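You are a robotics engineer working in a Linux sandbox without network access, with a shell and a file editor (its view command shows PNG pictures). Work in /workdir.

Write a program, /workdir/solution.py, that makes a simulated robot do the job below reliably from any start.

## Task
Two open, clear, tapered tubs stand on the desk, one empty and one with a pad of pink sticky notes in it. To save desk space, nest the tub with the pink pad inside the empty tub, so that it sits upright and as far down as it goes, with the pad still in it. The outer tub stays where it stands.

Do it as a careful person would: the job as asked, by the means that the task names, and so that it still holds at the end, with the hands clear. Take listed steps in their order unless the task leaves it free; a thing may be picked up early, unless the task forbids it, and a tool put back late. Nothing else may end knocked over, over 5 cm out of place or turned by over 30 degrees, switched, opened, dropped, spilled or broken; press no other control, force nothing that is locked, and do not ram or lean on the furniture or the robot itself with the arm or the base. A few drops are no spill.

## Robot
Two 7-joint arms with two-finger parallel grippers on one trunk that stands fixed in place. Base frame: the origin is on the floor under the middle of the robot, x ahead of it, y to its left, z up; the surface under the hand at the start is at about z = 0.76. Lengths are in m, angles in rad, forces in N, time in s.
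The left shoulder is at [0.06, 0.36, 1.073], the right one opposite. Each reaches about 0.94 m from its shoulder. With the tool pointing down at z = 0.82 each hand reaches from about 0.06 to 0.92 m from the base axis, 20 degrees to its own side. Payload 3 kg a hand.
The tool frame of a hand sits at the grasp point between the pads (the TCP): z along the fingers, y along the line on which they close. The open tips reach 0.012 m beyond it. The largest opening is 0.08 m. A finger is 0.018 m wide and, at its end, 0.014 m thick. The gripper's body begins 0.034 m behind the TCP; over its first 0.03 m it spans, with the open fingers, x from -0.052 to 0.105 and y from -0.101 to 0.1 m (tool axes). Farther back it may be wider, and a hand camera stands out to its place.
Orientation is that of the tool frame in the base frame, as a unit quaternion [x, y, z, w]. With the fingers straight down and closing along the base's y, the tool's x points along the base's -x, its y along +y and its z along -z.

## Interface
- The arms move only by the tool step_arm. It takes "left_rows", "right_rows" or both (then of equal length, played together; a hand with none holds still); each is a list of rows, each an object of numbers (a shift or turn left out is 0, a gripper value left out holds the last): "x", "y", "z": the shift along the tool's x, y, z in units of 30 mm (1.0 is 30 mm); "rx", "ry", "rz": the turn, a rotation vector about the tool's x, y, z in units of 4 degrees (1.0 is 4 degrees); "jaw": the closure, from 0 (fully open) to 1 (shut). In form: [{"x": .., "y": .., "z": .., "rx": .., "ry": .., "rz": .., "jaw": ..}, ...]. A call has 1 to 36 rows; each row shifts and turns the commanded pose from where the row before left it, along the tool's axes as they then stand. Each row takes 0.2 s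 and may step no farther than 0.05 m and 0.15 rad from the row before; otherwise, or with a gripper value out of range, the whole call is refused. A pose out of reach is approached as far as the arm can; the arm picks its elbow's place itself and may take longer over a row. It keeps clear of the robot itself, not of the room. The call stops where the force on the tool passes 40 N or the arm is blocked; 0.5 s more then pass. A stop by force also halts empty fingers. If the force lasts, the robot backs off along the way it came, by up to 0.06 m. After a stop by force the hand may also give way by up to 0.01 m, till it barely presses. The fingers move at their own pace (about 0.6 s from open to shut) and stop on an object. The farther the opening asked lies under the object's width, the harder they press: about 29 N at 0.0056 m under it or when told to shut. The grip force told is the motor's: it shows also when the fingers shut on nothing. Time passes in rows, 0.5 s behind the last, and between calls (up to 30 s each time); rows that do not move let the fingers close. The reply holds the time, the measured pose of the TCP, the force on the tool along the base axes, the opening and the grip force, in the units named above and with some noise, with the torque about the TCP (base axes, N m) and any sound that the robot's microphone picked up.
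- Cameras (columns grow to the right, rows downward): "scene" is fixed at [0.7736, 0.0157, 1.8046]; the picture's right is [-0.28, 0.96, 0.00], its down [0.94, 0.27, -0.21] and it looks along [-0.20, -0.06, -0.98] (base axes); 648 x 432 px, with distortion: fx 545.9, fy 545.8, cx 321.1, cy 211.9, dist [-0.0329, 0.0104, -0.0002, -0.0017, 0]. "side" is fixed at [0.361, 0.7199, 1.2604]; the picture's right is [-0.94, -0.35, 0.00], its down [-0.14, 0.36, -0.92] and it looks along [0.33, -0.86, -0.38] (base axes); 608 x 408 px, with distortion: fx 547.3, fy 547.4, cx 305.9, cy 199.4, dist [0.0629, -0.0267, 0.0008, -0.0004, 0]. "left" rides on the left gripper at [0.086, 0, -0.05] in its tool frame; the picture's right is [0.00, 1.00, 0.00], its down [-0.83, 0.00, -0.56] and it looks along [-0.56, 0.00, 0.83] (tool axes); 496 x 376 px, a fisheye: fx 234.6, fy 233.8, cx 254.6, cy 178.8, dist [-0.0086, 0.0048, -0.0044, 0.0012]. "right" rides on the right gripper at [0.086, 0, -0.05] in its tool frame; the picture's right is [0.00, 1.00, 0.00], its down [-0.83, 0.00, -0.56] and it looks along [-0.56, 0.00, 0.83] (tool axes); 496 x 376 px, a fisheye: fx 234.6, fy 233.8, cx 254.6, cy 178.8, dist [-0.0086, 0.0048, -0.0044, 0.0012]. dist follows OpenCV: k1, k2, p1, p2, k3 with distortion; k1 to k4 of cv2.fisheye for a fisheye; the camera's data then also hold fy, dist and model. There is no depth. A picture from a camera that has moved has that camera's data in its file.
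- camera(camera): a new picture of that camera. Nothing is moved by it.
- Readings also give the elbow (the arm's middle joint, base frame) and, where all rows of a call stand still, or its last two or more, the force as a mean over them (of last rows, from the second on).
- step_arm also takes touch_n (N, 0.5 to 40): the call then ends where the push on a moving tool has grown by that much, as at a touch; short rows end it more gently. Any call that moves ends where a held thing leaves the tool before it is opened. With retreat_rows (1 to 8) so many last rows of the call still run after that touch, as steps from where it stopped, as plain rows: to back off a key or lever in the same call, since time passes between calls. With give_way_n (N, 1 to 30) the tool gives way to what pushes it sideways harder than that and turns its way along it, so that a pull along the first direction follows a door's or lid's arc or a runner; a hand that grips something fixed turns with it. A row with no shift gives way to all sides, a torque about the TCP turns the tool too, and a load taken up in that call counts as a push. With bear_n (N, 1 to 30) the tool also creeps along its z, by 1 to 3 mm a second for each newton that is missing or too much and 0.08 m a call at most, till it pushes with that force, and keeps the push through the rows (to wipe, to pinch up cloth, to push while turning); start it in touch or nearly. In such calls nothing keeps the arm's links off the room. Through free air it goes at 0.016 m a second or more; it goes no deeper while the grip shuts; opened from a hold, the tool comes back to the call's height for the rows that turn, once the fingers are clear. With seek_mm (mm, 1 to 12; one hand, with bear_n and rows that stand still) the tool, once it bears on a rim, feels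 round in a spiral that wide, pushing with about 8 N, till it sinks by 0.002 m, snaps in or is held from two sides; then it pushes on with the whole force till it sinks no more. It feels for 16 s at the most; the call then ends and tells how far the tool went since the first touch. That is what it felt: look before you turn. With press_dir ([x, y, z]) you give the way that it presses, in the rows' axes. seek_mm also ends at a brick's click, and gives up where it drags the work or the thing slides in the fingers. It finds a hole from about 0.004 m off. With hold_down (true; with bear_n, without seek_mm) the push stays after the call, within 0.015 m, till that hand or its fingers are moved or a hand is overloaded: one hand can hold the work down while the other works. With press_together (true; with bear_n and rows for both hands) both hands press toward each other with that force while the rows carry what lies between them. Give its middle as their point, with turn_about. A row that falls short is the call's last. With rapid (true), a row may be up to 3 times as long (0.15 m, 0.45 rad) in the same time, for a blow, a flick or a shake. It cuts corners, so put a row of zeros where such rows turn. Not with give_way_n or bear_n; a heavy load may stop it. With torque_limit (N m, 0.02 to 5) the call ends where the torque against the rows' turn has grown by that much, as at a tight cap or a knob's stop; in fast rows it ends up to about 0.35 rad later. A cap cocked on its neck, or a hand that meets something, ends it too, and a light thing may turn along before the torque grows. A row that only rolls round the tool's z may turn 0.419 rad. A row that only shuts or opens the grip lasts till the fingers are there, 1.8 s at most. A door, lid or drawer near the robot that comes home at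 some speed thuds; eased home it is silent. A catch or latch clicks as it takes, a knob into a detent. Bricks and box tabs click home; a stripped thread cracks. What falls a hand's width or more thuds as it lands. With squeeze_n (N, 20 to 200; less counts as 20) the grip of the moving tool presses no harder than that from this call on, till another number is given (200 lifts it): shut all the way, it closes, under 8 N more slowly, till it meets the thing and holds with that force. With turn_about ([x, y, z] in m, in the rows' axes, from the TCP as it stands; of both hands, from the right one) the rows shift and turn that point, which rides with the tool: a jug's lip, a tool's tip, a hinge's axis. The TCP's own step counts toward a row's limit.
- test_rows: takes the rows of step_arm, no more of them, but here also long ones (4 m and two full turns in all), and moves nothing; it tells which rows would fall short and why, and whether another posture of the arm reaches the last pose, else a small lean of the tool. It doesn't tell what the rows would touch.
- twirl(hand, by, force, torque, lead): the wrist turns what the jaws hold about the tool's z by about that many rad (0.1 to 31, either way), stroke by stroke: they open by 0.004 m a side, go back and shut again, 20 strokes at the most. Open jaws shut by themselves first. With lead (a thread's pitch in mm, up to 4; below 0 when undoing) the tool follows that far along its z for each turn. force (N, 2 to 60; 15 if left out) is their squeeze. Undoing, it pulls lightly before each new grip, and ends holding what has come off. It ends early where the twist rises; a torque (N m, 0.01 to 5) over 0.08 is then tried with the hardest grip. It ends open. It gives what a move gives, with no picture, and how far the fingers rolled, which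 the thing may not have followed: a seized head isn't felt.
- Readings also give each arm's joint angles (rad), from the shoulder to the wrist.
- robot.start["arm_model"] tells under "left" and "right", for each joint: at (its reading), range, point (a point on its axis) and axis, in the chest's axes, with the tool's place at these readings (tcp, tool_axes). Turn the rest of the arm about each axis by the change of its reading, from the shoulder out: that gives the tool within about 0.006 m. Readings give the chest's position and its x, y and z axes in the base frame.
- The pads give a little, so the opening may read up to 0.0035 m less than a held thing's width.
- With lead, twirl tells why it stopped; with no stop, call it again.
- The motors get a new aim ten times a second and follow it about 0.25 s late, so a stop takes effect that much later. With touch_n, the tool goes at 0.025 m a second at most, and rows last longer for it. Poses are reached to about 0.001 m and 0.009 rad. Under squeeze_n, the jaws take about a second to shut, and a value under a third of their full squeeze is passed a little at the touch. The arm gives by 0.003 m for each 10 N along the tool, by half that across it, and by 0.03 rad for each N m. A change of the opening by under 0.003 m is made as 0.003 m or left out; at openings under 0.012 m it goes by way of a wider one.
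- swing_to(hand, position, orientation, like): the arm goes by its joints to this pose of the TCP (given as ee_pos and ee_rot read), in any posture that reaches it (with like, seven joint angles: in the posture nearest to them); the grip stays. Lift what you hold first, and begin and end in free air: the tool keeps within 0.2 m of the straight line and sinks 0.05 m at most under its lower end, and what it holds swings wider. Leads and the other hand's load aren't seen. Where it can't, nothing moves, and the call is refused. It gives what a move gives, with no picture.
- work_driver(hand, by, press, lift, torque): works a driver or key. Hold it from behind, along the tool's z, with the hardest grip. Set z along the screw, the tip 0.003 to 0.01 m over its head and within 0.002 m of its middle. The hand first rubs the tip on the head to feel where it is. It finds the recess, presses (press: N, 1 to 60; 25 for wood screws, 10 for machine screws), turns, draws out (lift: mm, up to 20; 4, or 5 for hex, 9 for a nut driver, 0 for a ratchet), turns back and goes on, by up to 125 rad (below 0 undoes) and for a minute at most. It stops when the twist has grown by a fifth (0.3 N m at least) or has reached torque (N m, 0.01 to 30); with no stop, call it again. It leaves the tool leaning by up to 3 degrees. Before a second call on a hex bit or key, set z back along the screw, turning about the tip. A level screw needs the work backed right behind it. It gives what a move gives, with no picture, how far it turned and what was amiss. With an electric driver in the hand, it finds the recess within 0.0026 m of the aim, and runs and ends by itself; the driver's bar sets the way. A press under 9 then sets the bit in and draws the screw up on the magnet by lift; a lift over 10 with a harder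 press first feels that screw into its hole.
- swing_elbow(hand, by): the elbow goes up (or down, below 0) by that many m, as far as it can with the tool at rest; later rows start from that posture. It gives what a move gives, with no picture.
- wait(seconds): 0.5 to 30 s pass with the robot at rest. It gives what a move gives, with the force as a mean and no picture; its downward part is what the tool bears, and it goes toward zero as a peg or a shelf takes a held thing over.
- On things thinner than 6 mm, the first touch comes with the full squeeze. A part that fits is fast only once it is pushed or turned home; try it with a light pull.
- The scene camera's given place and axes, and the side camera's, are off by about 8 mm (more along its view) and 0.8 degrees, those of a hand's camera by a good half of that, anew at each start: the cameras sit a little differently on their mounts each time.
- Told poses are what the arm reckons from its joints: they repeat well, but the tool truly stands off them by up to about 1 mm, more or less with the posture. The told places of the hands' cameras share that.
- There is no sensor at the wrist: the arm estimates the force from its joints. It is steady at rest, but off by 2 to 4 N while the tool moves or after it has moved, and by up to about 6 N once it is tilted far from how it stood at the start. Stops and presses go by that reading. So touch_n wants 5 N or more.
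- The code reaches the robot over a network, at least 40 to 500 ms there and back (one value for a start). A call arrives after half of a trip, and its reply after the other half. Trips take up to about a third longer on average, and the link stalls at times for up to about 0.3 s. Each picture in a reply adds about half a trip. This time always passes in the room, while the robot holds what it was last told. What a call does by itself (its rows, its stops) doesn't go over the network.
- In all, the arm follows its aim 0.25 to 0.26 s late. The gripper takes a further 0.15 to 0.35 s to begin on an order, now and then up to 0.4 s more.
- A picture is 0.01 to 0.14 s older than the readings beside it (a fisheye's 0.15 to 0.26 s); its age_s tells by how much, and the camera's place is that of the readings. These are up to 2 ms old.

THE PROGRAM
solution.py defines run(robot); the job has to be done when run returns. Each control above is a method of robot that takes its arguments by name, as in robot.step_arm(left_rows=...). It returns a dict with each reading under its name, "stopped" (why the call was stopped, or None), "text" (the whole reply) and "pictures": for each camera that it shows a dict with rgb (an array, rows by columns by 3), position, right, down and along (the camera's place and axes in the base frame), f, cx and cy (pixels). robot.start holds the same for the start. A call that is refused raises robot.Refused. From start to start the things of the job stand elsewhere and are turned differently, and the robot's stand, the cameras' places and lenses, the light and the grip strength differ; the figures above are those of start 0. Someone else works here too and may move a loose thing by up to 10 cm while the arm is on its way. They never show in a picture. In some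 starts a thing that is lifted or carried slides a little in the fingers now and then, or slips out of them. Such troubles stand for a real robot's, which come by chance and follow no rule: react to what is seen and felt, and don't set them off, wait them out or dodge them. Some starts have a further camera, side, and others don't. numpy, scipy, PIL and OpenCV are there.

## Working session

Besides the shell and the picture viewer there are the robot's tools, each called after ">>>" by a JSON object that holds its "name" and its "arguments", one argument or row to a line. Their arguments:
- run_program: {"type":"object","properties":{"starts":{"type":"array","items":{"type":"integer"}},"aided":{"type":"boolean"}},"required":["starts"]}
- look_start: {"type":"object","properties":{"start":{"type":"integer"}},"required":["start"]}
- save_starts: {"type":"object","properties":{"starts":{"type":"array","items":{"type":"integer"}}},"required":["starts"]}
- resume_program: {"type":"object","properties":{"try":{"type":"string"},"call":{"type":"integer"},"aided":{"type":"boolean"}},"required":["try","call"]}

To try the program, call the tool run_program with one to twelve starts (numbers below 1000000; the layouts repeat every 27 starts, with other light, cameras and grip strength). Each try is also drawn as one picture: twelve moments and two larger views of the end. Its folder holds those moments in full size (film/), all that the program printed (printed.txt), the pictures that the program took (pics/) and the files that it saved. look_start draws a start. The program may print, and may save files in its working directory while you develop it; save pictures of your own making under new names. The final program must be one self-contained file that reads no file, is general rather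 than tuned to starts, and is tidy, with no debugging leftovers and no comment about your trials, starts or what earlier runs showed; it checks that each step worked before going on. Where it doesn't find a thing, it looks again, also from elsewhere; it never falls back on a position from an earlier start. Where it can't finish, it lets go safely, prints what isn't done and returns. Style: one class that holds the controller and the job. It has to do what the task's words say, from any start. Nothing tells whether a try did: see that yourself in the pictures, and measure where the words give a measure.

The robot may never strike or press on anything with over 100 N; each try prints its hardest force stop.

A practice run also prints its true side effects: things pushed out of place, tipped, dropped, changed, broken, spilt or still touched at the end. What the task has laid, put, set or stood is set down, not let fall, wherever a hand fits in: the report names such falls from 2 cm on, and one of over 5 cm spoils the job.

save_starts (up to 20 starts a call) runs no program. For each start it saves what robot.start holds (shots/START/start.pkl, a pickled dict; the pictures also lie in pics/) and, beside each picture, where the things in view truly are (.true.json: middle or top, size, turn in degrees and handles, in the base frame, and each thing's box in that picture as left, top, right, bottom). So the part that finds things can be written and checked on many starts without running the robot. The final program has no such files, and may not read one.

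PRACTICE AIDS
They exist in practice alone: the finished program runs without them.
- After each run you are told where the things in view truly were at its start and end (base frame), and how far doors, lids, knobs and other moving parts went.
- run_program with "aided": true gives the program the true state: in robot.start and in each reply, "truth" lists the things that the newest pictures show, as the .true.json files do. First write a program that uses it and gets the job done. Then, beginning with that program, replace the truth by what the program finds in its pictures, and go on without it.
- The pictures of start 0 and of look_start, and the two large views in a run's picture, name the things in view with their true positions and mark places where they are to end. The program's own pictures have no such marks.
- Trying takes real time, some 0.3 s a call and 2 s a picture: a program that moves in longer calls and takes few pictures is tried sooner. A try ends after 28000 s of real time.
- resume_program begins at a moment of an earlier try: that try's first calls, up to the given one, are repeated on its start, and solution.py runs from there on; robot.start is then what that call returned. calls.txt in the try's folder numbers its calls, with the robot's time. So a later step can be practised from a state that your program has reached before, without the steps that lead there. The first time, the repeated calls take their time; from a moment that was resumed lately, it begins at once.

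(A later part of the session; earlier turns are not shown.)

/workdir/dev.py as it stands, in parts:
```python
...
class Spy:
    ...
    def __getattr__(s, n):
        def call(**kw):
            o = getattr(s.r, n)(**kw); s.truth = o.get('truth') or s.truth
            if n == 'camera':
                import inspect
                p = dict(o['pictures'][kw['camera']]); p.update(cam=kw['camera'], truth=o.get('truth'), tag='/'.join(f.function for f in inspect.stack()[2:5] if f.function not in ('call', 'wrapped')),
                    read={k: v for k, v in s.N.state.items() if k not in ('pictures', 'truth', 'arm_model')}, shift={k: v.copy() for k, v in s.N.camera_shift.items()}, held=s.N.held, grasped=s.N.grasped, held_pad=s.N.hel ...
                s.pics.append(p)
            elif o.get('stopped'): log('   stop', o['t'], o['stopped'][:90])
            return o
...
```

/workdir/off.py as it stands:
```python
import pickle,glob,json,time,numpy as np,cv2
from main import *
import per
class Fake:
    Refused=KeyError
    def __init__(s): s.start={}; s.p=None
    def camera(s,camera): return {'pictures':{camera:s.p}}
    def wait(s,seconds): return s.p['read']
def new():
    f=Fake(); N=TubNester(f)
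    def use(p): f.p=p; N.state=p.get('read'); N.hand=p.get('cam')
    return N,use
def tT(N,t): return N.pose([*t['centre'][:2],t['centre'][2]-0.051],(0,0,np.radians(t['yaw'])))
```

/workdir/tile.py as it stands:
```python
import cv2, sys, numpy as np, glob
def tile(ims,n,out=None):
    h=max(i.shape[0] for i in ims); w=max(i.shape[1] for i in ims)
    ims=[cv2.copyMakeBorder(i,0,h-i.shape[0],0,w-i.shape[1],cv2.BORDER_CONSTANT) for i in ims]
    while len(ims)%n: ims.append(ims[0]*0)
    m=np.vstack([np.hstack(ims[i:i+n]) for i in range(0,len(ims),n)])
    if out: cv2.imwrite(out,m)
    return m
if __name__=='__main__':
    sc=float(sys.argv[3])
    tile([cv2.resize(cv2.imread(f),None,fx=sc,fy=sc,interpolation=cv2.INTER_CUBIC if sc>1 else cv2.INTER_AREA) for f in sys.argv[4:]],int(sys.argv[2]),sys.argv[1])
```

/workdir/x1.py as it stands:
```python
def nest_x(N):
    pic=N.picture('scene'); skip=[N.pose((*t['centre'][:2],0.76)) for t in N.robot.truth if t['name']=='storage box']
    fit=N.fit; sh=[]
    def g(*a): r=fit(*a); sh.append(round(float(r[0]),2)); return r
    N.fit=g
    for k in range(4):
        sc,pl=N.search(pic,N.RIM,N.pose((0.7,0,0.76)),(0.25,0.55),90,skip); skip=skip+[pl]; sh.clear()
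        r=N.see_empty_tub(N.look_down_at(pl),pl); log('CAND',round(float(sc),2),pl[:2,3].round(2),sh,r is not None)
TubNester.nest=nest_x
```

```bash
cd /workdir && sed -n 1,460p main.py
```

```text
"""Nest the clear tub that holds the pink pad inside the empty tub.

Poses are 4 x 4 matrices. The frames of a tub and of the pad in it both have
their origin in the plane of the tub's underside; a tub's x is its long way.
"""

import itertools

import cv2
import numpy as np
from numpy.linalg import inv, norm
from scipy.spatial.transform import Rotation


class TubNester:
    """Finds the tubs, takes the full one by its wall and seats it in the other."""

    # The things. Outlines are rounded rectangles between two heights.
    DESK = 0.76
    TAPER = np.radians(9.3)
    SEAT = 0.07  # a nested tub rests on its ribs this far above the outer one
    PAD = dict(half=(0.0376, 0.0376), corner=0.002, bottom=0.006, top=0.014, points=48)
    RIM = dict(half=(0.0955, 0.0855), corner=0.045, bottom=0.091, top=0.099, points=96)
    BOTH_RIMS = dict(RIM, bottom=RIM["bottom"] - SEAT)

    # The robot.
    SIDES = {"left": 1, "right": -1}
    SHOULDER = np.array([0.06, 0.36, 1.073])
    MAX_STRETCH = 0.712
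    MAX_WRIST = 2.6
    AJAR = 0.25

    # The job.
    HOVER = 0.135  # a carried tub's underside clears the other's rim
    ENTRY = 0.085  # inside the outer tub, still clear of its walls
    PLAY = 0.009  # room to each side at that height
    PEEKS = (0.08, 0.06, 0.04)  # sideways shifts that uncover the outer rim
    APART = 0.25
    ATTEMPTS = 7

    # How far a fit may stray from its guess: x, y, z and the turns about them.
    FREE = (0.02, 0.02, 0.02, 0.2, 0.2, 0.2)
    LEVEL = (0.02, 0.02, 0.01, 0.005, 0.005, 0.2)
    PLANE = (0.02, 0.02, 0.003, 0.02, 0.02, 0.2)
    FLAT = (0.02, 0.02, 0.0005, 0.002, 0.002, 0.2)

    def __init__(self, robot):
        self.robot = robot
        self.state = robot.start
        self.camera_shift = {hand: np.zeros(3) for hand in self.SIDES}
        self.troubles = (RuntimeError, robot.Refused)
        self.grips_tried = []
        self.hand = "right"
        self.outer = None  # the empty tub, as last seen
        self.home = None  # where the full tub last stood on the desk
        self.pad = None  # the pad, as last seen from above
        self.grasped = None  # the held tub in the tool frame, as it was taken
        self.held = None  # the same, as last seen
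        self.held_pad = None  # the pad in the tool frame

    # ---------------------------------------------------------------- geometry

    @staticmethod
    def pose(position=(0, 0, 0), turn=(0, 0, 0)):
        pose = np.eye(4)
        pose[:3, :3] = Rotation.from_rotvec(turn).as_matrix()
        pose[:3, 3] = position
        return pose

    @staticmethod
    def turn_of(pose):
        return Rotation.from_matrix(pose[:3, :3]).as_rotvec()

    @staticmethod
    def apply(pose, points):
        return np.asarray(points) @ pose[:3, :3].T + pose[:3, 3]

    @staticmethod
    def wrap(angle):
        return (angle + np.pi) % (2 * np.pi) - np.pi

    @staticmethod
    def yaw(pose):
        return np.arctan2(pose[1, 0], pose[0, 0])

    @staticmethod
    def tilt(pose):
        return np.degrees(np.arccos(min(pose[2, 2], 1.0)))

    @staticmethod
    def gap(first, second):
        return norm(first[:2, 3] - second[:2, 3])

    def height(self, pose):
        return pose[2, 3] - self.DESK

    def is_raised(self, tub):
        return self.height(tub) > self.SEAT / 2

    def is_nested(self, tub):
        return abs(self.height(tub) - self.SEAT) < 0.005 and self.tilt(tub) < 3

    def upright(self, pose, height=0.0):
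        """The same place and heading, level and this far above the desk."""
        return self.pose((*pose[:2, 3], self.DESK + height), (0, 0, self.yaw(pose)))

    def nudged(self, pose, change):
        """The pose shifted, and turned about its own origin, along the base axes."""
        result = self.pose(turn=change[3:]) @ pose
        result[:3, 3] = pose[:3, 3] + change[:3]
        return result

    def differs(self, first, second, distance, degrees):
        step = inv(first) @ second
        return norm(step[:3, 3]) > distance or norm(self.turn_of(step)) > np.radians(degrees)

    # ------------------------------------------------------------------ vision

    def picture(self, camera):
        picture = dict(self.robot.camera(camera=camera)["pictures"][camera])
        if camera in self.SIDES:
            shift = self.tool(camera)[:3, :3] @ self.camera_shift[camera]
            picture["position"] = picture["position"] + shift
        return picture

    @staticmethod
    def project(picture, points):
        rays = points - picture["position"]
        x, y, z = (rays @ picture[axis] for axis in ("right", "down", "along"))
        k = picture["dist"]
        if picture["model"] == "fisheye":
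            radius = np.hypot(x, y) + 1e-12
            angle = np.arctan2(radius, z)
            scale = angle * np.polyval([*k[::-1], 1], np.minimum(angle**2, 1.5)) / radius
            u, v = x * scale, y * scale
        else:
            x, y = x / z, y / z
            square = x * x + y * y
            scale = np.polyval([k[4], k[1], k[0], 1], np.minimum(square, 1.0))
            u = x * scale + 2 * k[2] * x * y + k[3] * (square + 2 * x * x)
            v = y * scale + 2 * k[3] * x * y + k[2] * (square + 2 * y * y)
        return np.stack([u * picture["f"] + picture["cx"], v * picture["fy"] + picture["cy"]], -1)

    @staticmethod
    def sample(image, pixels):
        grid = pixels.reshape(len(pixels), -1, 2).astype(np.float32)
        values = cv2.remap(image, grid, None, cv2.INTER_LINEAR, borderValue=np.nan)
        return values.reshape(pixels.shape[:-1])

    def contrast(self, picture, shape):
        """An image that rises outward across the shape's outline; NaN where blind.

        Clear plastic greys the warm wood behind it, and the pad is more magenta
        than its surroundings. Colour ratios ignore shadows and colour cast, but
        overexposed wood has to be given its warmth back.
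        """
        rgb = picture["rgb"].astype(np.float32)
        red, green, blue = cv2.split(np.log(rgb + 12))
        glare = np.maximum(rgb[..., 0] - 220, 0) / 140
        image = green - (red + blue) / 2 if shape is self.PAD else red - blue + glare
        image = cv2.GaussianBlur(image, (0, 0), 1.0)
        if picture["model"] == "fisheye":
            rows, columns = np.indices(image.shape)
            image[np.hypot(columns - picture["cx"], rows - picture["cy"]) > picture["f"]] = np.nan
        if "hidden" in picture:
            image[picture["hidden"]] = np.nan
        return image

    @staticmethod
    def outline(shape):
        """Evenly spaced points on the outline, and their outward normals."""
        radius, count = shape["corner"], shape["points"]
        long, short = np.subtract(shape["half"], radius)
        arc = np.pi * radius / 2
        knots = np.cumsum([0] + [2 * short, arc, 2 * long, arc] * 2)
        run = (np.arange(count) + 0.5) / count * knots[-1]
        angle = np.interp(run, knots, [0, 0, 1, 1, 2, 2, 3, 3, 4]) * np.pi / 2
        x = np.interp(run, knots, [1, 1, 1, -1, -1, -1, -1, 1, 1]) * long
        y = np.interp(run, knots, [-1, 1, 1, 1, 1, -1, -1, -1, -1]) * short
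        normals = np.c_[np.cos(angle), np.sin(angle), np.zeros(count)]
        return np.c_[x, y, np.zeros(count)] + radius * normals, normals

    def without_held_tub(self, picture):
        """The picture, blind where the held tub covers the desk."""
        points, normals = self.outline(self.RIM)
        tub = self.tool(self.hand) @ self.held
        hidden = np.zeros(picture["rgb"].shape[:2], np.uint8)
        for level in ("bottom", "top"):
            edge = self.apply(tub, points + 0.003 * normals + (0, 0, self.RIM[level]))
            cv2.fillPoly(hidden, [self.project(picture, edge).astype(np.int32)], 1)
        return dict(picture, hidden=hidden > 0)

    def search(self, picture, shape, guess, reach, swing, skip=()):
        """The best match of the outline in the guess's plane, and its score.

        It lies within reach (x, y) and swing (degrees) of the guess, and clear of
        the places in skip.
        """
        cell = 0.003
        core = np.subtract(shape["half"], shape["corner"])
        margin = int((norm(core) + shape["corner"]) / cell) + 3
        counts = [int(extent / cell) + margin for extent in reach]
        x, y = np.meshgrid(*(np.arange(-count, count + 1) * cell for count in counts))
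        level = np.full_like(x, shape["top"] - 0.004)
        places = self.apply(guess, np.dstack([x, y, level]))
        view = self.sample(self.contrast(picture, shape), self.project(picture, places))
        slopes = np.nan_to_num(np.gradient(cv2.GaussianBlur(view, (3, 3), 0.7)))
        slopes /= np.hypot(*slopes) + 0.02

        allowed = (abs(x) <= reach[0]) & (abs(y) <= reach[1])
        for other in skip:
            allowed &= norm(places[..., :2] - other[:2, 3], axis=-1) > 0.12
        ticks = np.arange(-margin, margin + 1) * cell
        stencil = np.dstack(np.meshgrid(ticks, ticks))
        best = (-1.0, guess)
        for angle in np.radians(np.arange(-swing, swing + 1, 6)):
            beyond = abs(stencil @ self.pose(turn=(0, 0, angle))[:2, :2]) - core
            distance = norm(np.maximum(beyond, 0), axis=-1) + np.minimum(beyond.max(-1), 0)
            ring = np.exp(-0.5 * ((distance - shape["corner"]) / 0.002) ** 2)
            kernels = np.gradient(distance, cell) * (ring / ring.sum())
            scores = allowed * sum(
                cv2.filter2D(slope, -1, kernel, borderType=cv2.BORDER_CONSTANT)
                for slope, kernel in zip(slopes, kernels)
            )
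            peak = np.unravel_index(scores.argmax(), scores.shape)
            if scores[peak] > best[0]:
                best = (scores[peak], guess @ self.pose((x[peak], y[peak], 0), (0, 0, angle)))
        return best

    def edge_offsets(self, image, pixels, along, across, span):
        """For each outline point: the offset to the edge, its strength, and if it is in view."""
        offsets = np.arange(-span - 1, span + 1.1, 0.5)
        patch = pixels[:, None, None] + offsets[:, None, None] * across[:, None, None]
        patch = self.sample(image, patch + np.arange(-3, 4)[:, None] * along[:, None, None])
        rise, offsets = (patch[:, 4:] - patch[:, :-4]).mean(-1) / 2, offsets[2:-2]
        slant = abs((patch[:, 2:-2, 4:] - patch[:, 2:-2, :-4]).mean(-1)) / 4
        in_view = np.isfinite(rise[:, len(offsets) // 2])
        rise = np.nan_to_num(rise - 1.5 * slant)
        peak = np.argmax(rise * np.exp(-0.5 * (offsets / span) ** 2), axis=1)[:, None]
        top = np.take_along_axis(rise, peak, axis=1)
        weight = np.maximum(rise - top / 2, 0) * (abs(offsets - offsets[peak]) <= 2.5)
        strength = np.clip(top[:, 0] / 0.01 - 0.5, 0, 1) * in_view
        return weight @ offsets / (weight.sum(1) + 1e-9), strength, in_view

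    def fit(self, picture, shape, pose, leeway):
        """The share of the outline that the picture's edges back, and the fitted pose."""
        image = self.contrast(picture, shape)
        ground, normals = self.outline(shape)
        prior = np.diag(np.power(leeway, -2.0))
        moved = np.zeros(6)

        def pixels_of(pose, points):
            return self.project(picture, self.apply(pose, points))

        for span in (14, 9, 6, 4, 3, 3):
            eye = self.apply(inv(pose), picture["position"])
            side_shows = ((eye - ground) * normals).sum(1) > 0
            points = np.c_[ground[:, :2], np.where(side_shows, shape["bottom"], shape["top"])]
            pixels = pixels_of(pose, points)
            along = pixels_of(pose, points + np.cross((0, 0, 0.001), normals)) - pixels
            along /= norm(along, axis=1, keepdims=True)
            across = np.c_[-along[:, 1], along[:, 0]]
            offsets, strength, in_view = self.edge_offsets(image, pixels, along, across, span)
            if shape is self.PAD and leeway is self.FLAT:  # its sides may lie in deep shade
                strength, in_view = strength * ~side_shows, in_view & ~side_shows
            shifts = [pixels_of(self.nudged(pose, step), points) for step in np.eye(6) * 1e-4]
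            jacobian = ((shifts - pixels) * across).sum(-1).T / 1e-4
            change = np.zeros(6)
            for scale in span / np.array([1, 2, 3, 4, 4]):
                misses = offsets - jacobian @ change
                weighted = jacobian.T * 2 * strength / (1 + (misses / scale) ** 2) ** 2
                pull = weighted @ offsets - prior @ moved
                change = np.linalg.solve(weighted @ jacobian + prior, pull)
            pose, moved = self.nudged(pose, change), moved + change
        backed = normals[(abs(misses) < 1.5) & (strength > 0.5), :2]
        pinned = np.linalg.eigvalsh(backed.T @ backed)[0] > 4
        self.last = (len(backed), in_view.sum(), np.linalg.eigvalsh(backed.T @ backed)[0])
        return (len(backed) / in_view.sum() if pinned else 0), pose

    def locate(self, picture, shape, guesses, reach, swing, leeway):
        """The best fit of the shape near any of the guesses, or None."""
        matches = [self.search(picture, shape, g, (reach, reach), swing)[1] for g in guesses]
        fits = [self.fit(picture, shape, start, leeway) for start in guesses + matches]
        share, pose = max(fits, key=lambda fit: fit[0])
        return pose if share > 0.55 else None

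    def see_pad(self, picture, guess, leeway):
        return self.locate(picture, self.PAD, [guess], 0.03, 42, leeway)

    def calibrate(self, hand, tub):
        """Correct the hand camera's place by a tub that is known to stand on the desk."""
        self.camera_shift[hand] -= self.tool(hand)[2, :3] * self.height(tub)

    def see_full_tub(self, hand, guess):
        """The tub with the pad in it, seen from above, or None."""
        picture = self.picture(hand)
        planes = [self.upright(guess), self.upright(guess, self.SEAT)]
        pad = self.locate(picture, self.PAD, planes, 0.13, 42, self.FREE)
        if pad is None:
            return None
        shape = self.BOTH_RIMS if self.is_raised(pad) else self.RIM
        headings = [pad, pad @ self.pose(turn=(0, 0, np.pi / 2))]
        tub = self.locate(picture, shape, headings, 0.045, 42, self.PLANE)
        if tub is None:
            return None
        if (inv(guess) @ tub)[0, 0] < 0:
            tub = tub @ self.pose(turn=(0, 0, np.pi))
        if not self.is_raised(tub) and self.tilt(tub) < 4:
            self.calibrate(hand, tub)
            tub, pad = self.upright(tub), self.upright(pad)
        if self.home is None or not self.is_raised(tub):
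            self.home = self.upright(tub)
        self.pad = pad
        return tub

    def see_empty_tub(self, hand, guess):
        """The empty tub, seen from above, or None."""
        headings = [guess, guess @ self.pose(turn=(0, 0, np.pi / 2))]
        tub = self.locate(self.picture(hand), self.RIM, headings, 0.055, 42, self.LEVEL)
        if tub is None or abs(self.height(tub)) > self.SEAT / 2:
            return None
        self.calibrate(hand, tub)
        return self.upright(tub)

    def see_held_tub(self):
        """Update how the tub hangs in the fingers; returns the picture used, or None.

        The pad gives the slope and depth of the tub's floor even where it has
        slid about on it; the fingers give the rest.
        """
        for _ in range(3):
            picture = self.picture(self.hand)
            self.check_hold()
            tool = self.tool(self.hand)
            pad = self.see_pad(picture, tool @ self.held_pad, self.FREE)
            if pad is not None:
                self.held_pad = inv(tool) @ pad
                floor = self.held_pad[:3, 2]
                tub = self.pose(turn=np.cross(self.grasped[:3, 2], floor)) @ self.grasped
                depth = (self.held_pad[:3, 3] - tub[:3, 3]) @ floor
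                self.held = tub @ self.pose((0, 0, depth))
                return picture
        return None

    # ------------------------------------------------------------------ motion

    def tool(self, hand):
        turn = Rotation.from_quat(self.state[f"{hand}_ee_rot"]).as_rotvec()
        return self.pose(self.state[f"{hand}_ee_pos"], turn)

    def from_shoulder(self, hand, tool):
        return tool[:3, 3] - self.SHOULDER * (1, self.SIDES[hand], 1)

    def stretch(self, hand, tool):
        """The distance that the upper arm and the forearm span for this tool pose."""
        axis = tool[:3, 2]
        wrist = self.from_shoulder(hand, tool) - 0.207 * axis
        return np.hypot(norm(np.cross(wrist, axis)) - 0.088, wrist @ axis)

    def wrist(self, hand, tool):
        """The arm's bearing, and its last joint's angle from the middle of its range."""
        x, y, _ = self.from_shoulder(hand, tool)
        bearing = np.arctan2(y, x)
        twist = self.SIDES[hand] * (self.yaw(tool) + np.pi - bearing)
        return bearing, self.wrap(twist + np.pi / 4)

    def spin(self, hand, start, goal):
        """The turn about the vertical between two poses, the way that the wrist allows."""
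        bearing, angle = np.subtract(self.wrist(hand, goal), self.wrist(hand, start))
        return bearing + self.SIDES[hand] * angle

    def route(self, hand, start, goal, step, pivot=(0, 0, 0), eased=True):
        """Poses that take the pivot, a point in the tool frame, straight to its goal."""
        spin = self.spin(hand, start, goal)
        lean = self.turn_of(self.pose(turn=(0, 0, -spin)) @ goal @ inv(start))
        first, last = self.apply(start, pivot), self.apply(goal, pivot)
        angle = abs(spin) + norm(lean)
        length = norm(last - first) + angle * norm(pivot)
        count = int(max(length / step, angle / 0.12) * (1.5 if eased else 1)) + 1
        poses = []
        for part in np.arange(1, count + 1) / count:
            part = part * part * (3 - 2 * part) if eased else part
            pose = self.pose(first + part * (last - first), (0, 0, part * spin))
            pose[:3, :3] = pose[:3, :3] @ self.pose(turn=part * lean)[:3, :3] @ start[:3, :3]
            poses.append(pose @ self.pose(np.negative(pivot)))
        return poses

    def follow(self, hand, poses, **guard):
        """Play the poses as rows; returns why that was stopped, or None."""
        rows = []
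        for before, after in zip([self.tool(hand), *poses], poses):
            step = inv(before) @ after
            values = [*step[:3, 3] / 0.03, *np.degrees(self.turn_of(step)) / 4]
            rows.append(dict(zip(("x", "y", "z", "rx", "ry", "rz"), map(float, values))))
        for first in range(0, len(rows), 36):
            self.state = self.robot.step_arm(**{f"{hand}_rows": rows[first : first + 36]}, **guard)
            if self.state["stopped"]:
                break
        return self.state["stopped"]

    def move(self, hand, goal, step=0.045, pivot=(0, 0, 0)):
        for _ in range(2):
            stopped = self.follow(hand, self.route(hand, self.tool(hand), goal, step, pivot))
            if stopped:
                raise RuntimeError(stopped)
            if not self.differs(self.tool(hand), goal, 0.005, 2):
                return
        raise RuntimeError(f"the {hand} hand did not get where it was sent")

    def feel(self, hand, goal, step):
        """Move slowly; returns whether a touch ended the move."""
        poses = self.route(hand, self.tool(hand), goal, step, eased=False)
        return bool(self.follow(hand, poses, touch_n=5))

    def set_jaw(self, hand, closure):
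        self.state = self.robot.step_arm(**{f"{hand}_rows": [{"jaw": closure}, {}]})

    def rise(self, hand, height):
        """Lift the tool straight up, if it is lower than this above the desk."""
        tool = self.tool(hand)
        if height - self.height(tool) > 0.005:
            self.move(hand, self.pose((0, 0, height - self.height(tool))) @ tool, 0.025)

    def park(self, hand):
        rest = self.pose((0.42, 0.5 * self.SIDES[hand], 1.1), (0, np.pi, 0))
        if self.differs(self.tool(hand), rest, 0.02, 10):
            self.move(hand, rest)

    def travel(self, hand, goal):
        """Take the empty hand to a pose above the tubs, with the other out of the way."""
        self.park("left" if hand == "right" else "right")
        self.hand = hand
        self.move(hand, goal)

    def look_down_at(self, place, back=0.04):
        """Bring the nearer hand's camera over the place; returns that hand."""
        x, y = place[:2, 3]
        hand = "left" if y > 0 else "right"
        self.travel(hand, self.pose((min(x, 0.78) - back, y, self.DESK + 0.28), (0, np.pi, 0)))
        return hand

    # ---------------------------------------------------------- finding things

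    def views(self):
        """Pictures of the desk, from ever more places."""
        yield self.picture("scene")
        for hand in self.SIDES:
            self.park(hand)
        yield self.picture("scene")
        for y in (0.35, 0.1, -0.1, -0.35):
            yield self.picture(self.look_down_at(self.pose((0.65, y, 0))))

    def spot(self, picture, shape, skip):
        """Likely places of the pad or of a tub on the desk, the likeliest first."""
        middle = self.pose((0.7, 0, self.DESK))
        for _ in range(3):
            score, place = self.search(picture, shape, middle, (0.25, 0.55), 90, skip)
            if score < 0.42:
                return
            yield place
```

```bash
cd /workdir && sed -n '461,$p' main.py
```

```text
            skip = [*skip, place]

    def find(self, name, shape, confirm, skip):
        """Spot the thing from afar and confirm it from close by."""
        for picture, back in zip(self.views(), itertools.cycle((0.04, 0.07, 0.02))):
            for place in self.spot(picture, shape, skip):
                found = confirm(self.look_down_at(place, back), place)
                if found is not None:
                    return found
        raise LookupError(f"{name} was not found")

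    # ---------------------------------------------------------------- planning

    def grip(self, wall, flip):
        """The tool in the tub's frame, astride a long wall and under its lip."""
        out = self.pose(turn=(0, 0, 0 if wall > 0 else np.pi))
        out = out @ self.pose((0, self.RIM["half"][1] - 0.015, 0.08), (-self.TAPER, 0, 0))
        return out @ self.pose(turn=(0, np.pi, 0) if flip > 0 else (np.pi, 0, 0))

    def lookout(self, tub, grip, inward=0.0):
        """A tool pose above the grip from which the hand camera sees the rim."""
        shift = (0, -inward * np.sign(grip[1, 3]), self.HOVER)
        return tub @ self.pose(shift) @ grip @ self.pose((0.02, 0, 0))

    def strain(self, hand, poses):
        """The greatest stretch on the way; infinite where the wrist runs out."""
        if max(abs(self.wrist(hand, pose)[1]) for pose in poses) > self.MAX_WRIST:
            return np.inf
        return max(self.stretch(hand, pose) for pose in poses)

    def choose_goal(self, hand, grip, start, place):
        """The better way round to bring a tub to the place: (out of reach, cost, pose)."""
        options = []
        for goal in (place, place @ self.pose(turn=(0, 0, np.pi))):
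            end = self.lookout(goal, grip, min(self.PEEKS))
            poses = self.route(hand, start, end, 0.1, inv(grip)[:3, 3], eased=False)
            poses += [start, self.lookout(self.upright(goal, self.SEAT), grip)]
            strain = self.strain(hand, poses)
            peek = self.stretch(hand, self.lookout(goal, grip, max(self.PEEKS)))
            cost = 20 * max(strain, peek, 0.66) + 0.3 * abs(self.spin(hand, start, end))
            options.append((strain > self.MAX_STRETCH, cost, goal))
        return min(options, key=lambda option: option[:2])

    def choose_grip(self, tub, place):
        """The hand and grip that can take the tub to the place, or None."""
        options = []
        for hand in self.SIDES:
            for wall, flip in ((1, 1), (1, -1), (-1, 1), (-1, -1)):
                grip = self.grip(wall, flip)
                start = self.lookout(tub, grip)
                out_of_reach, cost, _ = self.choose_goal(hand, grip, start, place)
                if out_of_reach:
                    continue
                cost += 0.15 * abs(self.spin(hand, self.tool(hand), start))
                cost += 0.5 * self.grips_tried.count((hand, flip)) - 50 * self.height(tub @ grip)
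                if not self.is_raised(tub):
                    overhang = tub @ self.pose(grip[:3, 3] * 2.2)
                    cost += 10 * (self.gap(overhang, self.outer) < 0.13)
                options.append((cost, hand, flip, grip))
        return min(options, key=lambda option: option[0])[1:] if options else None

    def beside_outer(self, distance):
        """A place on the line from the empty tub to where the full one stood."""
        way = self.home[:3, 3] - self.outer[:3, 3]
        return self.pose(way * (distance / (norm(way) + 1e-9) - 1)) @ self.home

    # ------------------------------------------------------------------ the job

    def check_hold(self):
        for _ in range(3):
            self.state = self.robot.wait(seconds=0.5)
            if 0.0015 < self.state[f"{self.hand}_grip_width"] < 0.02:
                return
        self.held = None
        raise RuntimeError("the tub is not in the fingers")

    def pick_up(self, tub, grip):
        """Take the tub by its wall, watching the pad for any move, and lift it."""
        hand = self.hand
        self.set_jaw(hand, self.AJAR)
        for above in (0.045, 0.0):
            self.move(hand, tub @ self.pose((0, 0, above)) @ grip, 0.015)
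            before = self.see_pad(self.picture(hand), self.pad, self.FLAT)
            if before is None or self.gap(before, self.pad) > 0.007:
                raise RuntimeError("the tub moved as the hand came down")
        self.set_jaw(hand, 1.0)
        after = self.see_pad(self.picture(hand), before, self.FLAT)
        if after is None or self.gap(after, before) > 0.02:
            raise RuntimeError("the tub did not come to rest between the fingers")
        self.check_hold()
        tool = self.tool(hand)
        self.held = self.grasped = inv(tool) @ self.pose(after[:3, 3] - before[:3, 3]) @ tub
        self.held_pad = inv(tool) @ after
        self.hover()
        if self.see_held_tub() is None:
            raise RuntimeError("the pad can't be seen in the lifted tub")

    def tub(self):
        return self.tool(self.hand) @ self.held

    def carry(self, tool):
        self.move(self.hand, tool, 0.03, self.held[:3, 3])

    def hover(self):
        hang = self.height(self.tool(self.hand)) - self.height(self.tub())
        self.rise(self.hand, self.HOVER + hang)

    def goal_at(self, place):
        return self.choose_goal(self.hand, inv(self.held), self.tool(self.hand), place)[2]

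    def carry_over(self, place):
        """Hold the tub above the place, the easier way round; returns the pose below it."""
        goal = self.goal_at(place)
        self.carry(self.upright(goal, self.HOVER) @ inv(self.held))
        return goal

    def peek(self, goal):
        """Look past the held tub at the outer rim; returns the outer tub, or None."""
        poses = [self.lookout(goal, inv(self.held), inward) for inward in self.PEEKS]
        poses = [pose for pose in poses if self.strain(self.hand, [pose]) < self.MAX_STRETCH]
        if not poses:
            raise RuntimeError("the empty tub is out of reach with this grip")
        self.carry(poses[0])
        picture = self.see_held_tub()
        if picture is None:
            raise RuntimeError("the pad can't be seen in the carried tub")
        return self.locate(self.without_held_tub(picture), self.RIM, [goal], 0.055, 30, self.FLAT)

    def sight_outer(self):
        """Follow the empty tub to wherever it now is; returns where the held tub is to go."""
        for _ in range(4):
            goal = self.goal_at(self.outer)
            seen = self.peek(goal)
            if seen is not None:
                self.outer = self.upright(seen)
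                if not self.differs(seen, goal, 0.02, 8):
                    return self.outer
                continue
            self.carry_over(self.home)
            score, seen = self.search(self.picture("scene"), self.RIM, goal, (0.13, 0.13), 90)
            if score < 0.42:
                break
            if self.gap(seen, goal) < 0.025:
                return goal
            self.outer = seen
        raise RuntimeError("the empty tub is not where it was")

    def lower_to(self, goal, height, step):
        return self.feel(self.hand, self.upright(goal, height) @ inv(self.held), step)

    def hangs_at(self, goal):
        return self.see_held_tub() is not None and not self.differs(self.tub(), goal, 0.005, 3)

    def insert(self):
        """One go at bringing the held tub down on its seat; returns whether it is there."""
        goal = self.sight_outer()
        self.carry(self.upright(goal, self.HOVER - 0.015) @ inv(self.held))
        self.lower_to(goal, self.ENTRY, 0.005)
        entry = self.upright(goal, self.ENTRY)
        if not self.hangs_at(entry):
            return False

        # Using up the play to each side draws the two tubs onto one axis.
        shifts = [np.multiply(axis, self.PLAY * part) for axis in ((1, 0, 0), (0, 1, 0))
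                  for part in (0.5, 1, 1, 0.5, 0, -0.5, -1, -1, -0.5, 0)]
        if self.follow(self.hand, [entry @ self.pose(s) @ inv(self.held) for s in shifts]):
            return False

        for _ in range(2):
            touched = self.lower_to(goal, self.SEAT - 0.01, 0.0012)
            if self.height(self.tub()) < self.SEAT + 0.003:
                break
        return touched and self.hangs_at(self.upright(goal, self.SEAT))

    def release(self):
        """Open the fingers and lift them off; returns where the tub was left."""
        tub = self.tub()
        self.set_jaw(self.hand, self.AJAR)
        self.held = None
        self.rise(self.hand, self.height(tub) + 0.08 + self.HOVER)
        return tub

    def set_down(self, place):
        self.hover()
        goal = self.carry_over(place)
        self.see_held_tub()
        self.lower_to(goal, 0.012, 0.005)
        if self.height(self.tub()) < 0.018:
            self.lower_to(goal, -0.004, 0.0015)
        if self.height(self.tub()) > 0.018:
            raise RuntimeError("something is in the way of setting the tub down")
        self.release()

    def transfer(self, guess):
        """Move the full tub on toward the empty one; returns where it is then seen, or None."""
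        if self.outer is None or not self.is_raised(guess):
            self.outer = self.find("the empty tub", self.RIM, self.see_empty_tub, [guess])
        relay = None
        choice = self.choose_grip(guess, self.outer)
        if choice is None:
            relay = self.beside_outer(self.APART)
            choice = self.choose_grip(guess, relay)
        if choice is None:
            raise LookupError("the tubs are out of reach")
        hand, flip, grip = choice
        self.travel(hand, self.lookout(guess, grip))
        self.grips_tried.append((hand, flip))
        tub = self.see_full_tub(hand, guess)
        if tub is None or self.is_nested(tub) or self.differs(tub, guess, 0.03, 12):
            return tub
        self.pick_up(tub, grip)
        if relay is not None:
            self.set_down(relay)
            return None
        for _ in range(4):
            if self.insert():
                guess = self.release()
                self.move(hand, self.lookout(guess, grip))
                return self.see_full_tub(hand, guess)
            self.hover()
            self.see_held_tub()
        raise RuntimeError("the tub did not go down onto its seat")

    def recover(self):
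        """Put down what is held, on a free part of the desk, and get the fingers clear."""
        for extra in (0.0, 0.06, -0.06):
            if self.held is not None:
                distance = max(self.APART, self.gap(self.home, self.outer) + extra)
                try:
                    self.check_hold()
                    self.set_down(self.beside_outer(distance))
                except self.troubles as trouble:
                    print(f"While putting the tub back: {trouble}.")
        if self.held is not None:
            self.lower_to(self.tub(), -0.004, 0.004)
            self.release()
        self.set_jaw(self.hand, self.AJAR)
        self.rise(self.hand, 0.28)

    def nest(self):
        tub = None
        for _ in range(self.ATTEMPTS):
            try:
                if tub is None:
                    tub = self.find("the tub with the pad", self.PAD, self.see_full_tub, [])
                if not self.is_nested(tub):
                    tub = self.transfer(tub)
                if tub is not None and self.is_nested(tub):
                    self.park(self.hand)
                    return
            except self.troubles as trouble:
                print(f"Starting again: {trouble}.")
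                tub = None
                self.recover()
        raise LookupError("the attempts to seat the tub ran out")

    def run(self):
        try:
            self.nest()
            print("Done: the tub with the pad sits upright and fully down in the other.")
        except (LookupError, *self.troubles) as trouble:
            print(f"Not done: the tubs were not seen to be nested; {trouble}.")


def run(robot):
    TubNester(robot).run()
```

```bash
cd /workdir && sed -i 's/ tone=dict(s.N.desk_tone),//' dev.py && grep -c desk_tone dev.py; cat main.py dev.py x1.py > solution.py && python -c "import ast;ast.parse(open('solution.py').read())"
```

```text
0
```

>>> {"name": "run_program", "arguments": {
  "starts": [4,15,29,33],
  "aided": true
}}

```text
start 4: the program ran to its end; ended at 30 s after 13 calls; force stops 0; side effects: none; picture: runs/017_start4/film.png
truly, at the start (base frame, m): storage box middle [0.65, 0.2, 0.811], turned -90.0 degrees; storage box middle [0.618, -0.237, 0.811], turned -107.0 degrees; sticky notes middle [0.65, 0.2, 0.769], turned -90.0 degrees; felt label key middle [0.846, -0.213, 0.813], slid to -0.0 (shut 0.0, open 0.003); brush label key middle [0.846, -0.18, 0.813], slid to -0.0 (shut 0.0, open 0.003); label printer power switch middle [0.864, -0.206, 0.815], slid to 0.0 (shut 0.0, open 0.014); black label key middle [0.846, -0.147, 0.813], slid to -0.0 (shut 0.0, open 0.003)
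truly, at the end (base frame, m): storage box middle [0.65, 0.2, 0.811], turned -90.0 degrees; storage box middle [0.618, -0.237, 0.811], turned -107.0 degrees; sticky notes middle [0.65, 0.2, 0.769], turned -90.0 degrees; black label key middle [0.846, -0.147, 0.813], slid to -0.0 (shut 0.0, open 0.003); brush label key middle [0.846, -0.18, 0.813], slid to -0.0 (shut 0.0, open 0.003)
truly, parts that move: felt label key slides from 0 (shut) to 3 (open) mm: -0 at the start, -0 to -0 on the way, -0 at the end; brush label key slides from 0 (shut) to 3 (open) mm: -0 at the start, -0 to -0 on the way, -0 at the end; label printer power switch slides from 0 (shut) to 14 (open) mm: 0 at the start, 0 to 0 on the way, 0 at the end; black label key slides from 0 (shut) to 3 (open) mm: -0 at the start, -0 to -0 on the way, -0 at the end; journal cover turns from 0 (shut) to 184 (open) degrees: -0 at the start, -0 to -0 on the way, -0 at the end; label printer lid turns from 0 (shut) to 105 (open) degrees: -0 at the start, -0 to -0 on the way, -0 at the end
Done: the tub with the pad sits upright and fully down in the other.

start 15: the program ran to its end; ended at 36 s after 13 calls; force stops 0; side effects: none; picture: runs/017_start15/film.png
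truly, at the start (base frame, m): storage box middle [0.65, 0.2, 0.811], turned -90.0 degrees; storage box middle [0.599, -0.1, 0.811], turned 30.0 degrees; sticky notes middle [0.65, 0.2, 0.769], turned -90.0 degrees; felt label key middle [0.846, -0.213, 0.813], slid to -0.0 (shut 0.0, open 0.003); brush label key middle [0.846, -0.18, 0.813], slid to -0.0 (shut 0.0, open 0.003); black label key middle [0.846, -0.147, 0.813], slid to -0.0 (shut 0.0, open 0.003); label printer power switch middle [0.864, -0.206, 0.815], slid to 0.0 (shut 0.0, open 0.014)
truly, at the end (base frame, m): storage box middle [0.65, 0.2, 0.811], turned -90.0 degrees; storage box middle [0.599, -0.1, 0.811], turned 30.0 degrees
truly, parts that move: felt label key slides from 0 (shut) to 3 (open) mm: -0 at the start, -0 to -0 on the way, -0 at the end; brush label key slides from 0 (shut) to 3 (open) mm: -0 at the start, -0 to -0 on the way, -0 at the end; black label key slides from 0 (shut) to 3 (open) mm: -0 at the start, -0 to -0 on the way, -0 at the end; label printer power switch slides from 0 (shut) to 14 (open) mm: 0 at the start, 0 to 0 on the way, 0 at the end; journal cover turns from 0 (shut) to 184 (open) degrees: -0 at the start, -0 to -0 on the way, -0 at the end; label printer lid turns from 0 (shut) to 105 (open) degrees: -0 at the start, -0 to -0 on the way, -0 at the end
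Done: the tub with the pad sits upright and fully down in the other.

start 29: the program ran to its end; ended at 22 s after 11 calls; force stops 0; side effects: none; picture: runs/017_start29/film.png
truly, at the start (base frame, m): storage box middle [0.75, 0.15, 0.811], turned -90.0 degrees; storage box middle [0.711, -0.156, 0.811], turned 94.0 degrees; sticky notes middle [0.75, 0.15, 0.769], turned -90.0 degrees
truly, at the end (base frame, m): storage box middle [0.75, 0.15, 0.811], turned -90.0 degrees; storage box middle [0.711, -0.156, 0.811], turned 94.0 degrees
truly, parts that move: black label key slides from 0 (shut) to 3 (open) mm: -0 at the start, -0 to -0 on the way, -0 at the end; journal cover turns from 0 (shut) to 184 (open) degrees: -0 at the start, -0 to -0 on the way, -0 at the end; brush label key slides from 0 (shut) to 3 (open) mm: -0 at the start, -0 to -0 on the way, -0 at the end; felt label key slides from 0 (shut) to 3 (open) mm: -0 at the start, -0 to -0 on the way, -0 at the end; label printer power switch slides from 0 (shut) to 14 (open) mm: 0 at the start, 0 to 0 on the way, 0 at the end; label printer lid turns from 0 (shut) to 105 (open) degrees: -0 at the start, -0 to -0 on the way, -0 at the end
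Done: the tub with the pad sits upright and fully down in the other.

start 33: the program ran to its end; ended at 19 s after 10 calls; force stops 0; side effects: none; picture: runs/017_start33/film.png
truly, at the start (base frame, m): storage box middle [0.7, 0.2, 0.811], turned -90.0 degrees; storage box middle [0.626, -0.106, 0.811], turned -6.0 degrees; sticky notes middle [0.7, 0.2, 0.769], turned -90.0 degrees
truly, at the end (base frame, m): storage box middle [0.7, 0.2, 0.811], turned -90.0 degrees; storage box middle [0.626, -0.106, 0.811], turned -6.0 degrees; sticky notes middle [0.7, 0.2, 0.769], turned -90.0 degrees; fineliner cap middle [0.896, 0.526, 0.898], turned 96.0 degrees; fineliner cap middle [0.894, 0.538, 0.898], turned 93.0 degrees; drawing pen cap middle [0.844, 0.425, 0.766], turned 85.0 degrees; fineliner cap middle [0.894, 0.55, 0.898], turned 88.0 degrees; fineliner cap middle [0.853, 0.371, 0.766], turned 92.0 degrees; fineliner cap middle [0.892, 0.562, 0.898], turned 92.0 degrees; brush pen cap middle [0.859, 0.333, 0.766], turned 87.0 degrees; lettering pen cap middle [0.891, 0.527, 0.854], turned 95.0 degrees; drawing pen cap middle [0.852, 0.446, 0.766], turned 94.0 degrees; brush pen cap middle [0.854, 0.276, 0.766], turned 93.0 degrees; lettering pen cap middle [0.892, 0.542, 0.853], turned 98.0 degrees; drawing pen cap middle [0.888, 0.555, 0.854], turned 91.0 degrees; drawing pen cap middle [0.889, 0.57, 0.854], turned 90.0 degrees
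truly, parts that move: black label key slides from 0 (shut) to 3 (open) mm: -0 at the start, -0 to -0 on the way, -0 at the end; journal cover turns from 0 (shut) to 184 (open) degrees: -0 at the start, -0 to -0 on the way, -0 at the end; brush label key slides from 0 (shut) to 3 (open) mm: -0 at the start, -0 to -0 on the way, -0 at the end
Done: the tub with the pad sits upright and fully down in the other.
```

```bash
cd /workdir && grep -H CAND runs/017*/log.txt
```

```text
runs/017_start15/log.txt:CAND 0.54 [0.83 0.02] [0.0, 0.0, 0.53, 0.45] False
runs/017_start15/log.txt:CAND 0.33 [ 0.83 -0.2 ] [0.36, 0.32, 0.31, 0.32] False
runs/017_start15/log.txt:CAND 0.3 [0.56 0.04] [0.36, 0.32, 0.36, 0.26] False
runs/017_start15/log.txt:CAND 0.28 [ 0.5  -0.27] [0.14, 0.14, 0.17, 0.0] False
runs/017_start29/log.txt:CAND 0.38 [ 0.95 -0.04] [0.26, 0.19, 0.56, 0.38] False
runs/017_start29/log.txt:CAND 0.37 [0.94 0.25] [0.27, 0.0, 0.23, 0.24] False
runs/017_start29/log.txt:CAND 0.29 [0.7  0.01] [0.18, 0.31, 0.22, 0.12] False
runs/017_start29/log.txt:CAND 0.28 [0.48 0.35] [0.17, 0.0, 0.35, 0.27] False
runs/017_start33/log.txt:CAND 0.37 [0.66 0.5 ] [0.0, 0.0, 0.0, 0.23] False
runs/017_start33/log.txt:CAND 0.3 [0.45 0.36] [0.22, 0.21, 0.29, 0.26] False
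runs/017_start33/log.txt:CAND 0.29 [0.63 0.04] [0.33, 0.41, 0.33, 0.41] False
runs/017_start33/log.txt:CAND 0.28 [0.65 0.37] [0.35, 0.35, 0.32, 0.33] False
runs/017_start4/log.txt:CAND 0.55 [0.84 0.02] [0.45, 0.0, 0.55, 0.45] False
runs/017_start4/log.txt:CAND 0.3 [ 0.84 -0.2 ] [0.52, 0.48, 0.41, 0.48] False
runs/017_start4/log.txt:CAND 0.29 [0.51 0.2 ] [0.0, 0.0, 0.26, 0.33] False
runs/017_start4/log.txt:CAND 0.27 [ 0.53 -0.05] [0.0, 0.0, 0.0, 0.0] False
```

View /workdir/runs/017_start15/film.png

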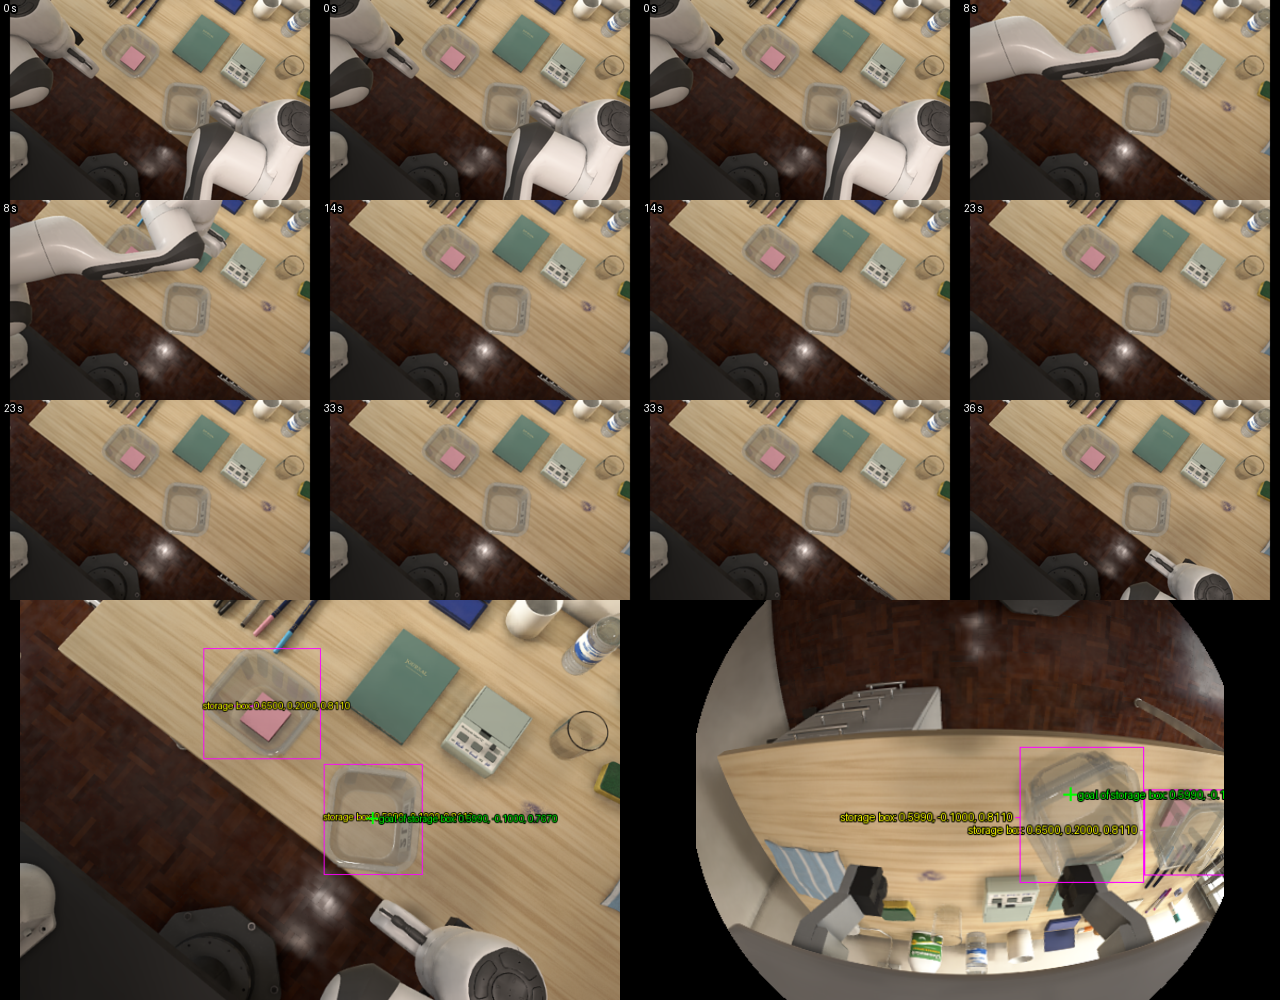

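```bash
cd /workdir; cat dat.py; cat t21.py
```

```text
from off import *
from tile import tile
import glob
def load(pat):
    for f in sorted(glob.glob(f'runs/{pat}/log.pkl')):
        yield f.split('/')[1],pickle.load(open(f,'rb'))
def tubs(p): return sorted([t for t in p['truth'] if t['name']=='storage box'],key=lambda t:t['centre'][2])
def setup(p):
    N,use=new(); use(p); N.camera_shift={k:v.copy() for k,v in p['shift'].items()}; N.desk_tone=dict(p.get('tone',{}))
    for k in('held','grasped','held_pad','outer','home'): setattr(N,k,p.get(k))
    return N
def draw(N,pic,shape,pose,im,col,s=2,levels=('top','bottom')):
    g,n=N.outline(shape)
    for lv in levels:
        px=N.project(pic,N.apply(pose,g+(0,0,shape[lv])))
        for q in px: cv2.circle(im,(int(q[0]*s+s/2),int(q[1]*s+s/2)),1,col,-1)
def big(p,s=2): return cv2.resize(cv2.cvtColor(p['rgb'],cv2.COLOR_RGB2BGR),None,fx=s,fy=s,interpolation=cv2.INTER_CUBIC)
from t17 import *
def peek(pat='01[3-9]*',negs=0,lim=20):
  rng=np.random.default_rng(0); R=[]; bad=0; n=0
  for name,P in load(pat):
    for i,p in enumerate(P):
        if 'args' not in p or not p['tag'].startswith(('see_held_tub/sight','see_held_tub/peek')) or i>lim: continue
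        N=setup(p); clean=N.without_held_tub(N.see_held_tub()); O=tubs(p)[0]
        r=N.locate(clean,N.RIM,[N.outer],0.055,30,N.FLAT)
        if r is None: print('None',name,i,N.last,round(N.gap(N.outer,tT(N,O)),3)); continue
        R.append([*(errv(N,r,O)[[0,1,3]]-np.r_[errv(N,N.tub(),tubs(p)[1])[:2],0]),N.last[0]/N.last[1],N.last[2]])
        for k in range(negs):
            a=rng.uniform(0,7); d=rng.uniform(0.06,0.11)
            q=N.locate(clean,N.RIM,[N.outer@N.pose((d*np.cos(a),d*np.sin(a),0))],0.055,30,N.FLAT); n+=1
            if q is not None and N.gap(q,r)>0.008: bad+=1; print('  false',name,i,N.last,round(N.gap(q,r),3))
  R=np.array(R); print('peek',len(R),'sd',f(R.std(0)[:3]),'max',f(abs(R).max(0)[:3]),'frac',np.round(np.sort(R[:,3])[:4],2).tolist(),'pin',R[:,4].min().round(1),'false',bad,n)
def spyfit(N):
    fit=N.fit; N.shares=[]
    def g(*a): r=fit(*a); N.shares.append(round(float(r[0]),2)); return r
    N.fit=g
def looks(pat='01[3-9]*'):
  S={}
  for name,P in load(pat):
    ref=None
    for i,p in enumerate(P):
        fn=p['tag'].split('/')[0]
        if fn not in('see_full_tub','see_empty_tub') or 'args' not in p: continue
        N=setup(p); spyfit(N); r=getattr(N,fn)(*p['args'][1]); I=tubs(p)[-1]
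        if I['centre'][2]<0.82: I=min(tubs(p),key=lambda t:norm(t['centre'][:2]-p['args'][1][1][:2,3]))
        kind=('empty' if 'empty' in fn else 'nest' if I['centre'][2]>0.82 else 'desk')+('D' if 'find' in p['tag'] else 'L')
        if r is None: print(name,i,kind,'None',N.shares); continue
        e=errv(N,r,I)
        if kind=='deskL': ref=(p['cam'],e[:2].copy())
        if ref and ref[0]==p['cam'] and kind[:4]=='nest': e[:2]-=ref[1]
        if abs(e[3])>3 or abs(e[2])>4: print(name,i,kind,f(e),N.shares)
        S.setdefault(kind,[]).append(np.r_[e[:4],e[4]-e[5],max(N.shares[-4:]),abs(max(N.shares[-1],N.shares[-3])-max(N.shares[-2],N.shares[-4])),max(N.shares[:4])])
  for k,v in S.items(): v=np.array(v); print(k,len(v),'mean',f(v.mean(0)[:5]),'sd',f(v.std(0)[:5]),'max',f(abs(v).max(0)[:5]),'share %.2f margin %.2f pad %.2f'%tuple(v[:,5:].min(0)))
def picks(pat='01[3-9]*'):
  R=[]
  for name,P in load(pat):
    for i,p in enumerate(P):
        if not p['tag'].startswith('see_full_tub') or 'args' not in p: continue
        N=setup(p); r=N.see_full_tub(*p['args'][1]); sh=N.camera_shift; row=[]
        if r is None: continue
        for q in P[i+1:i+4]:
            if not q['tag'].startswith('pick_up'): break
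            M=setup(q); M.camera_shift=sh; b=M.see_pad(M.picture(q['cam']),N.pad,M.FLAT); row.append(np.nan if b is None else N.gap(b,N.pad)*1e3)
            if b is None: print('none',name,i,M.last)
        if len(row)==3: R.append(row)
  print('pad gaps at pick',len(R),f(np.nanmean(R,0)),f(np.nanmax(R,0)))
if __name__=='__main__': evaluate(); peek(negs=3,lim=16); looks(); picks()
```

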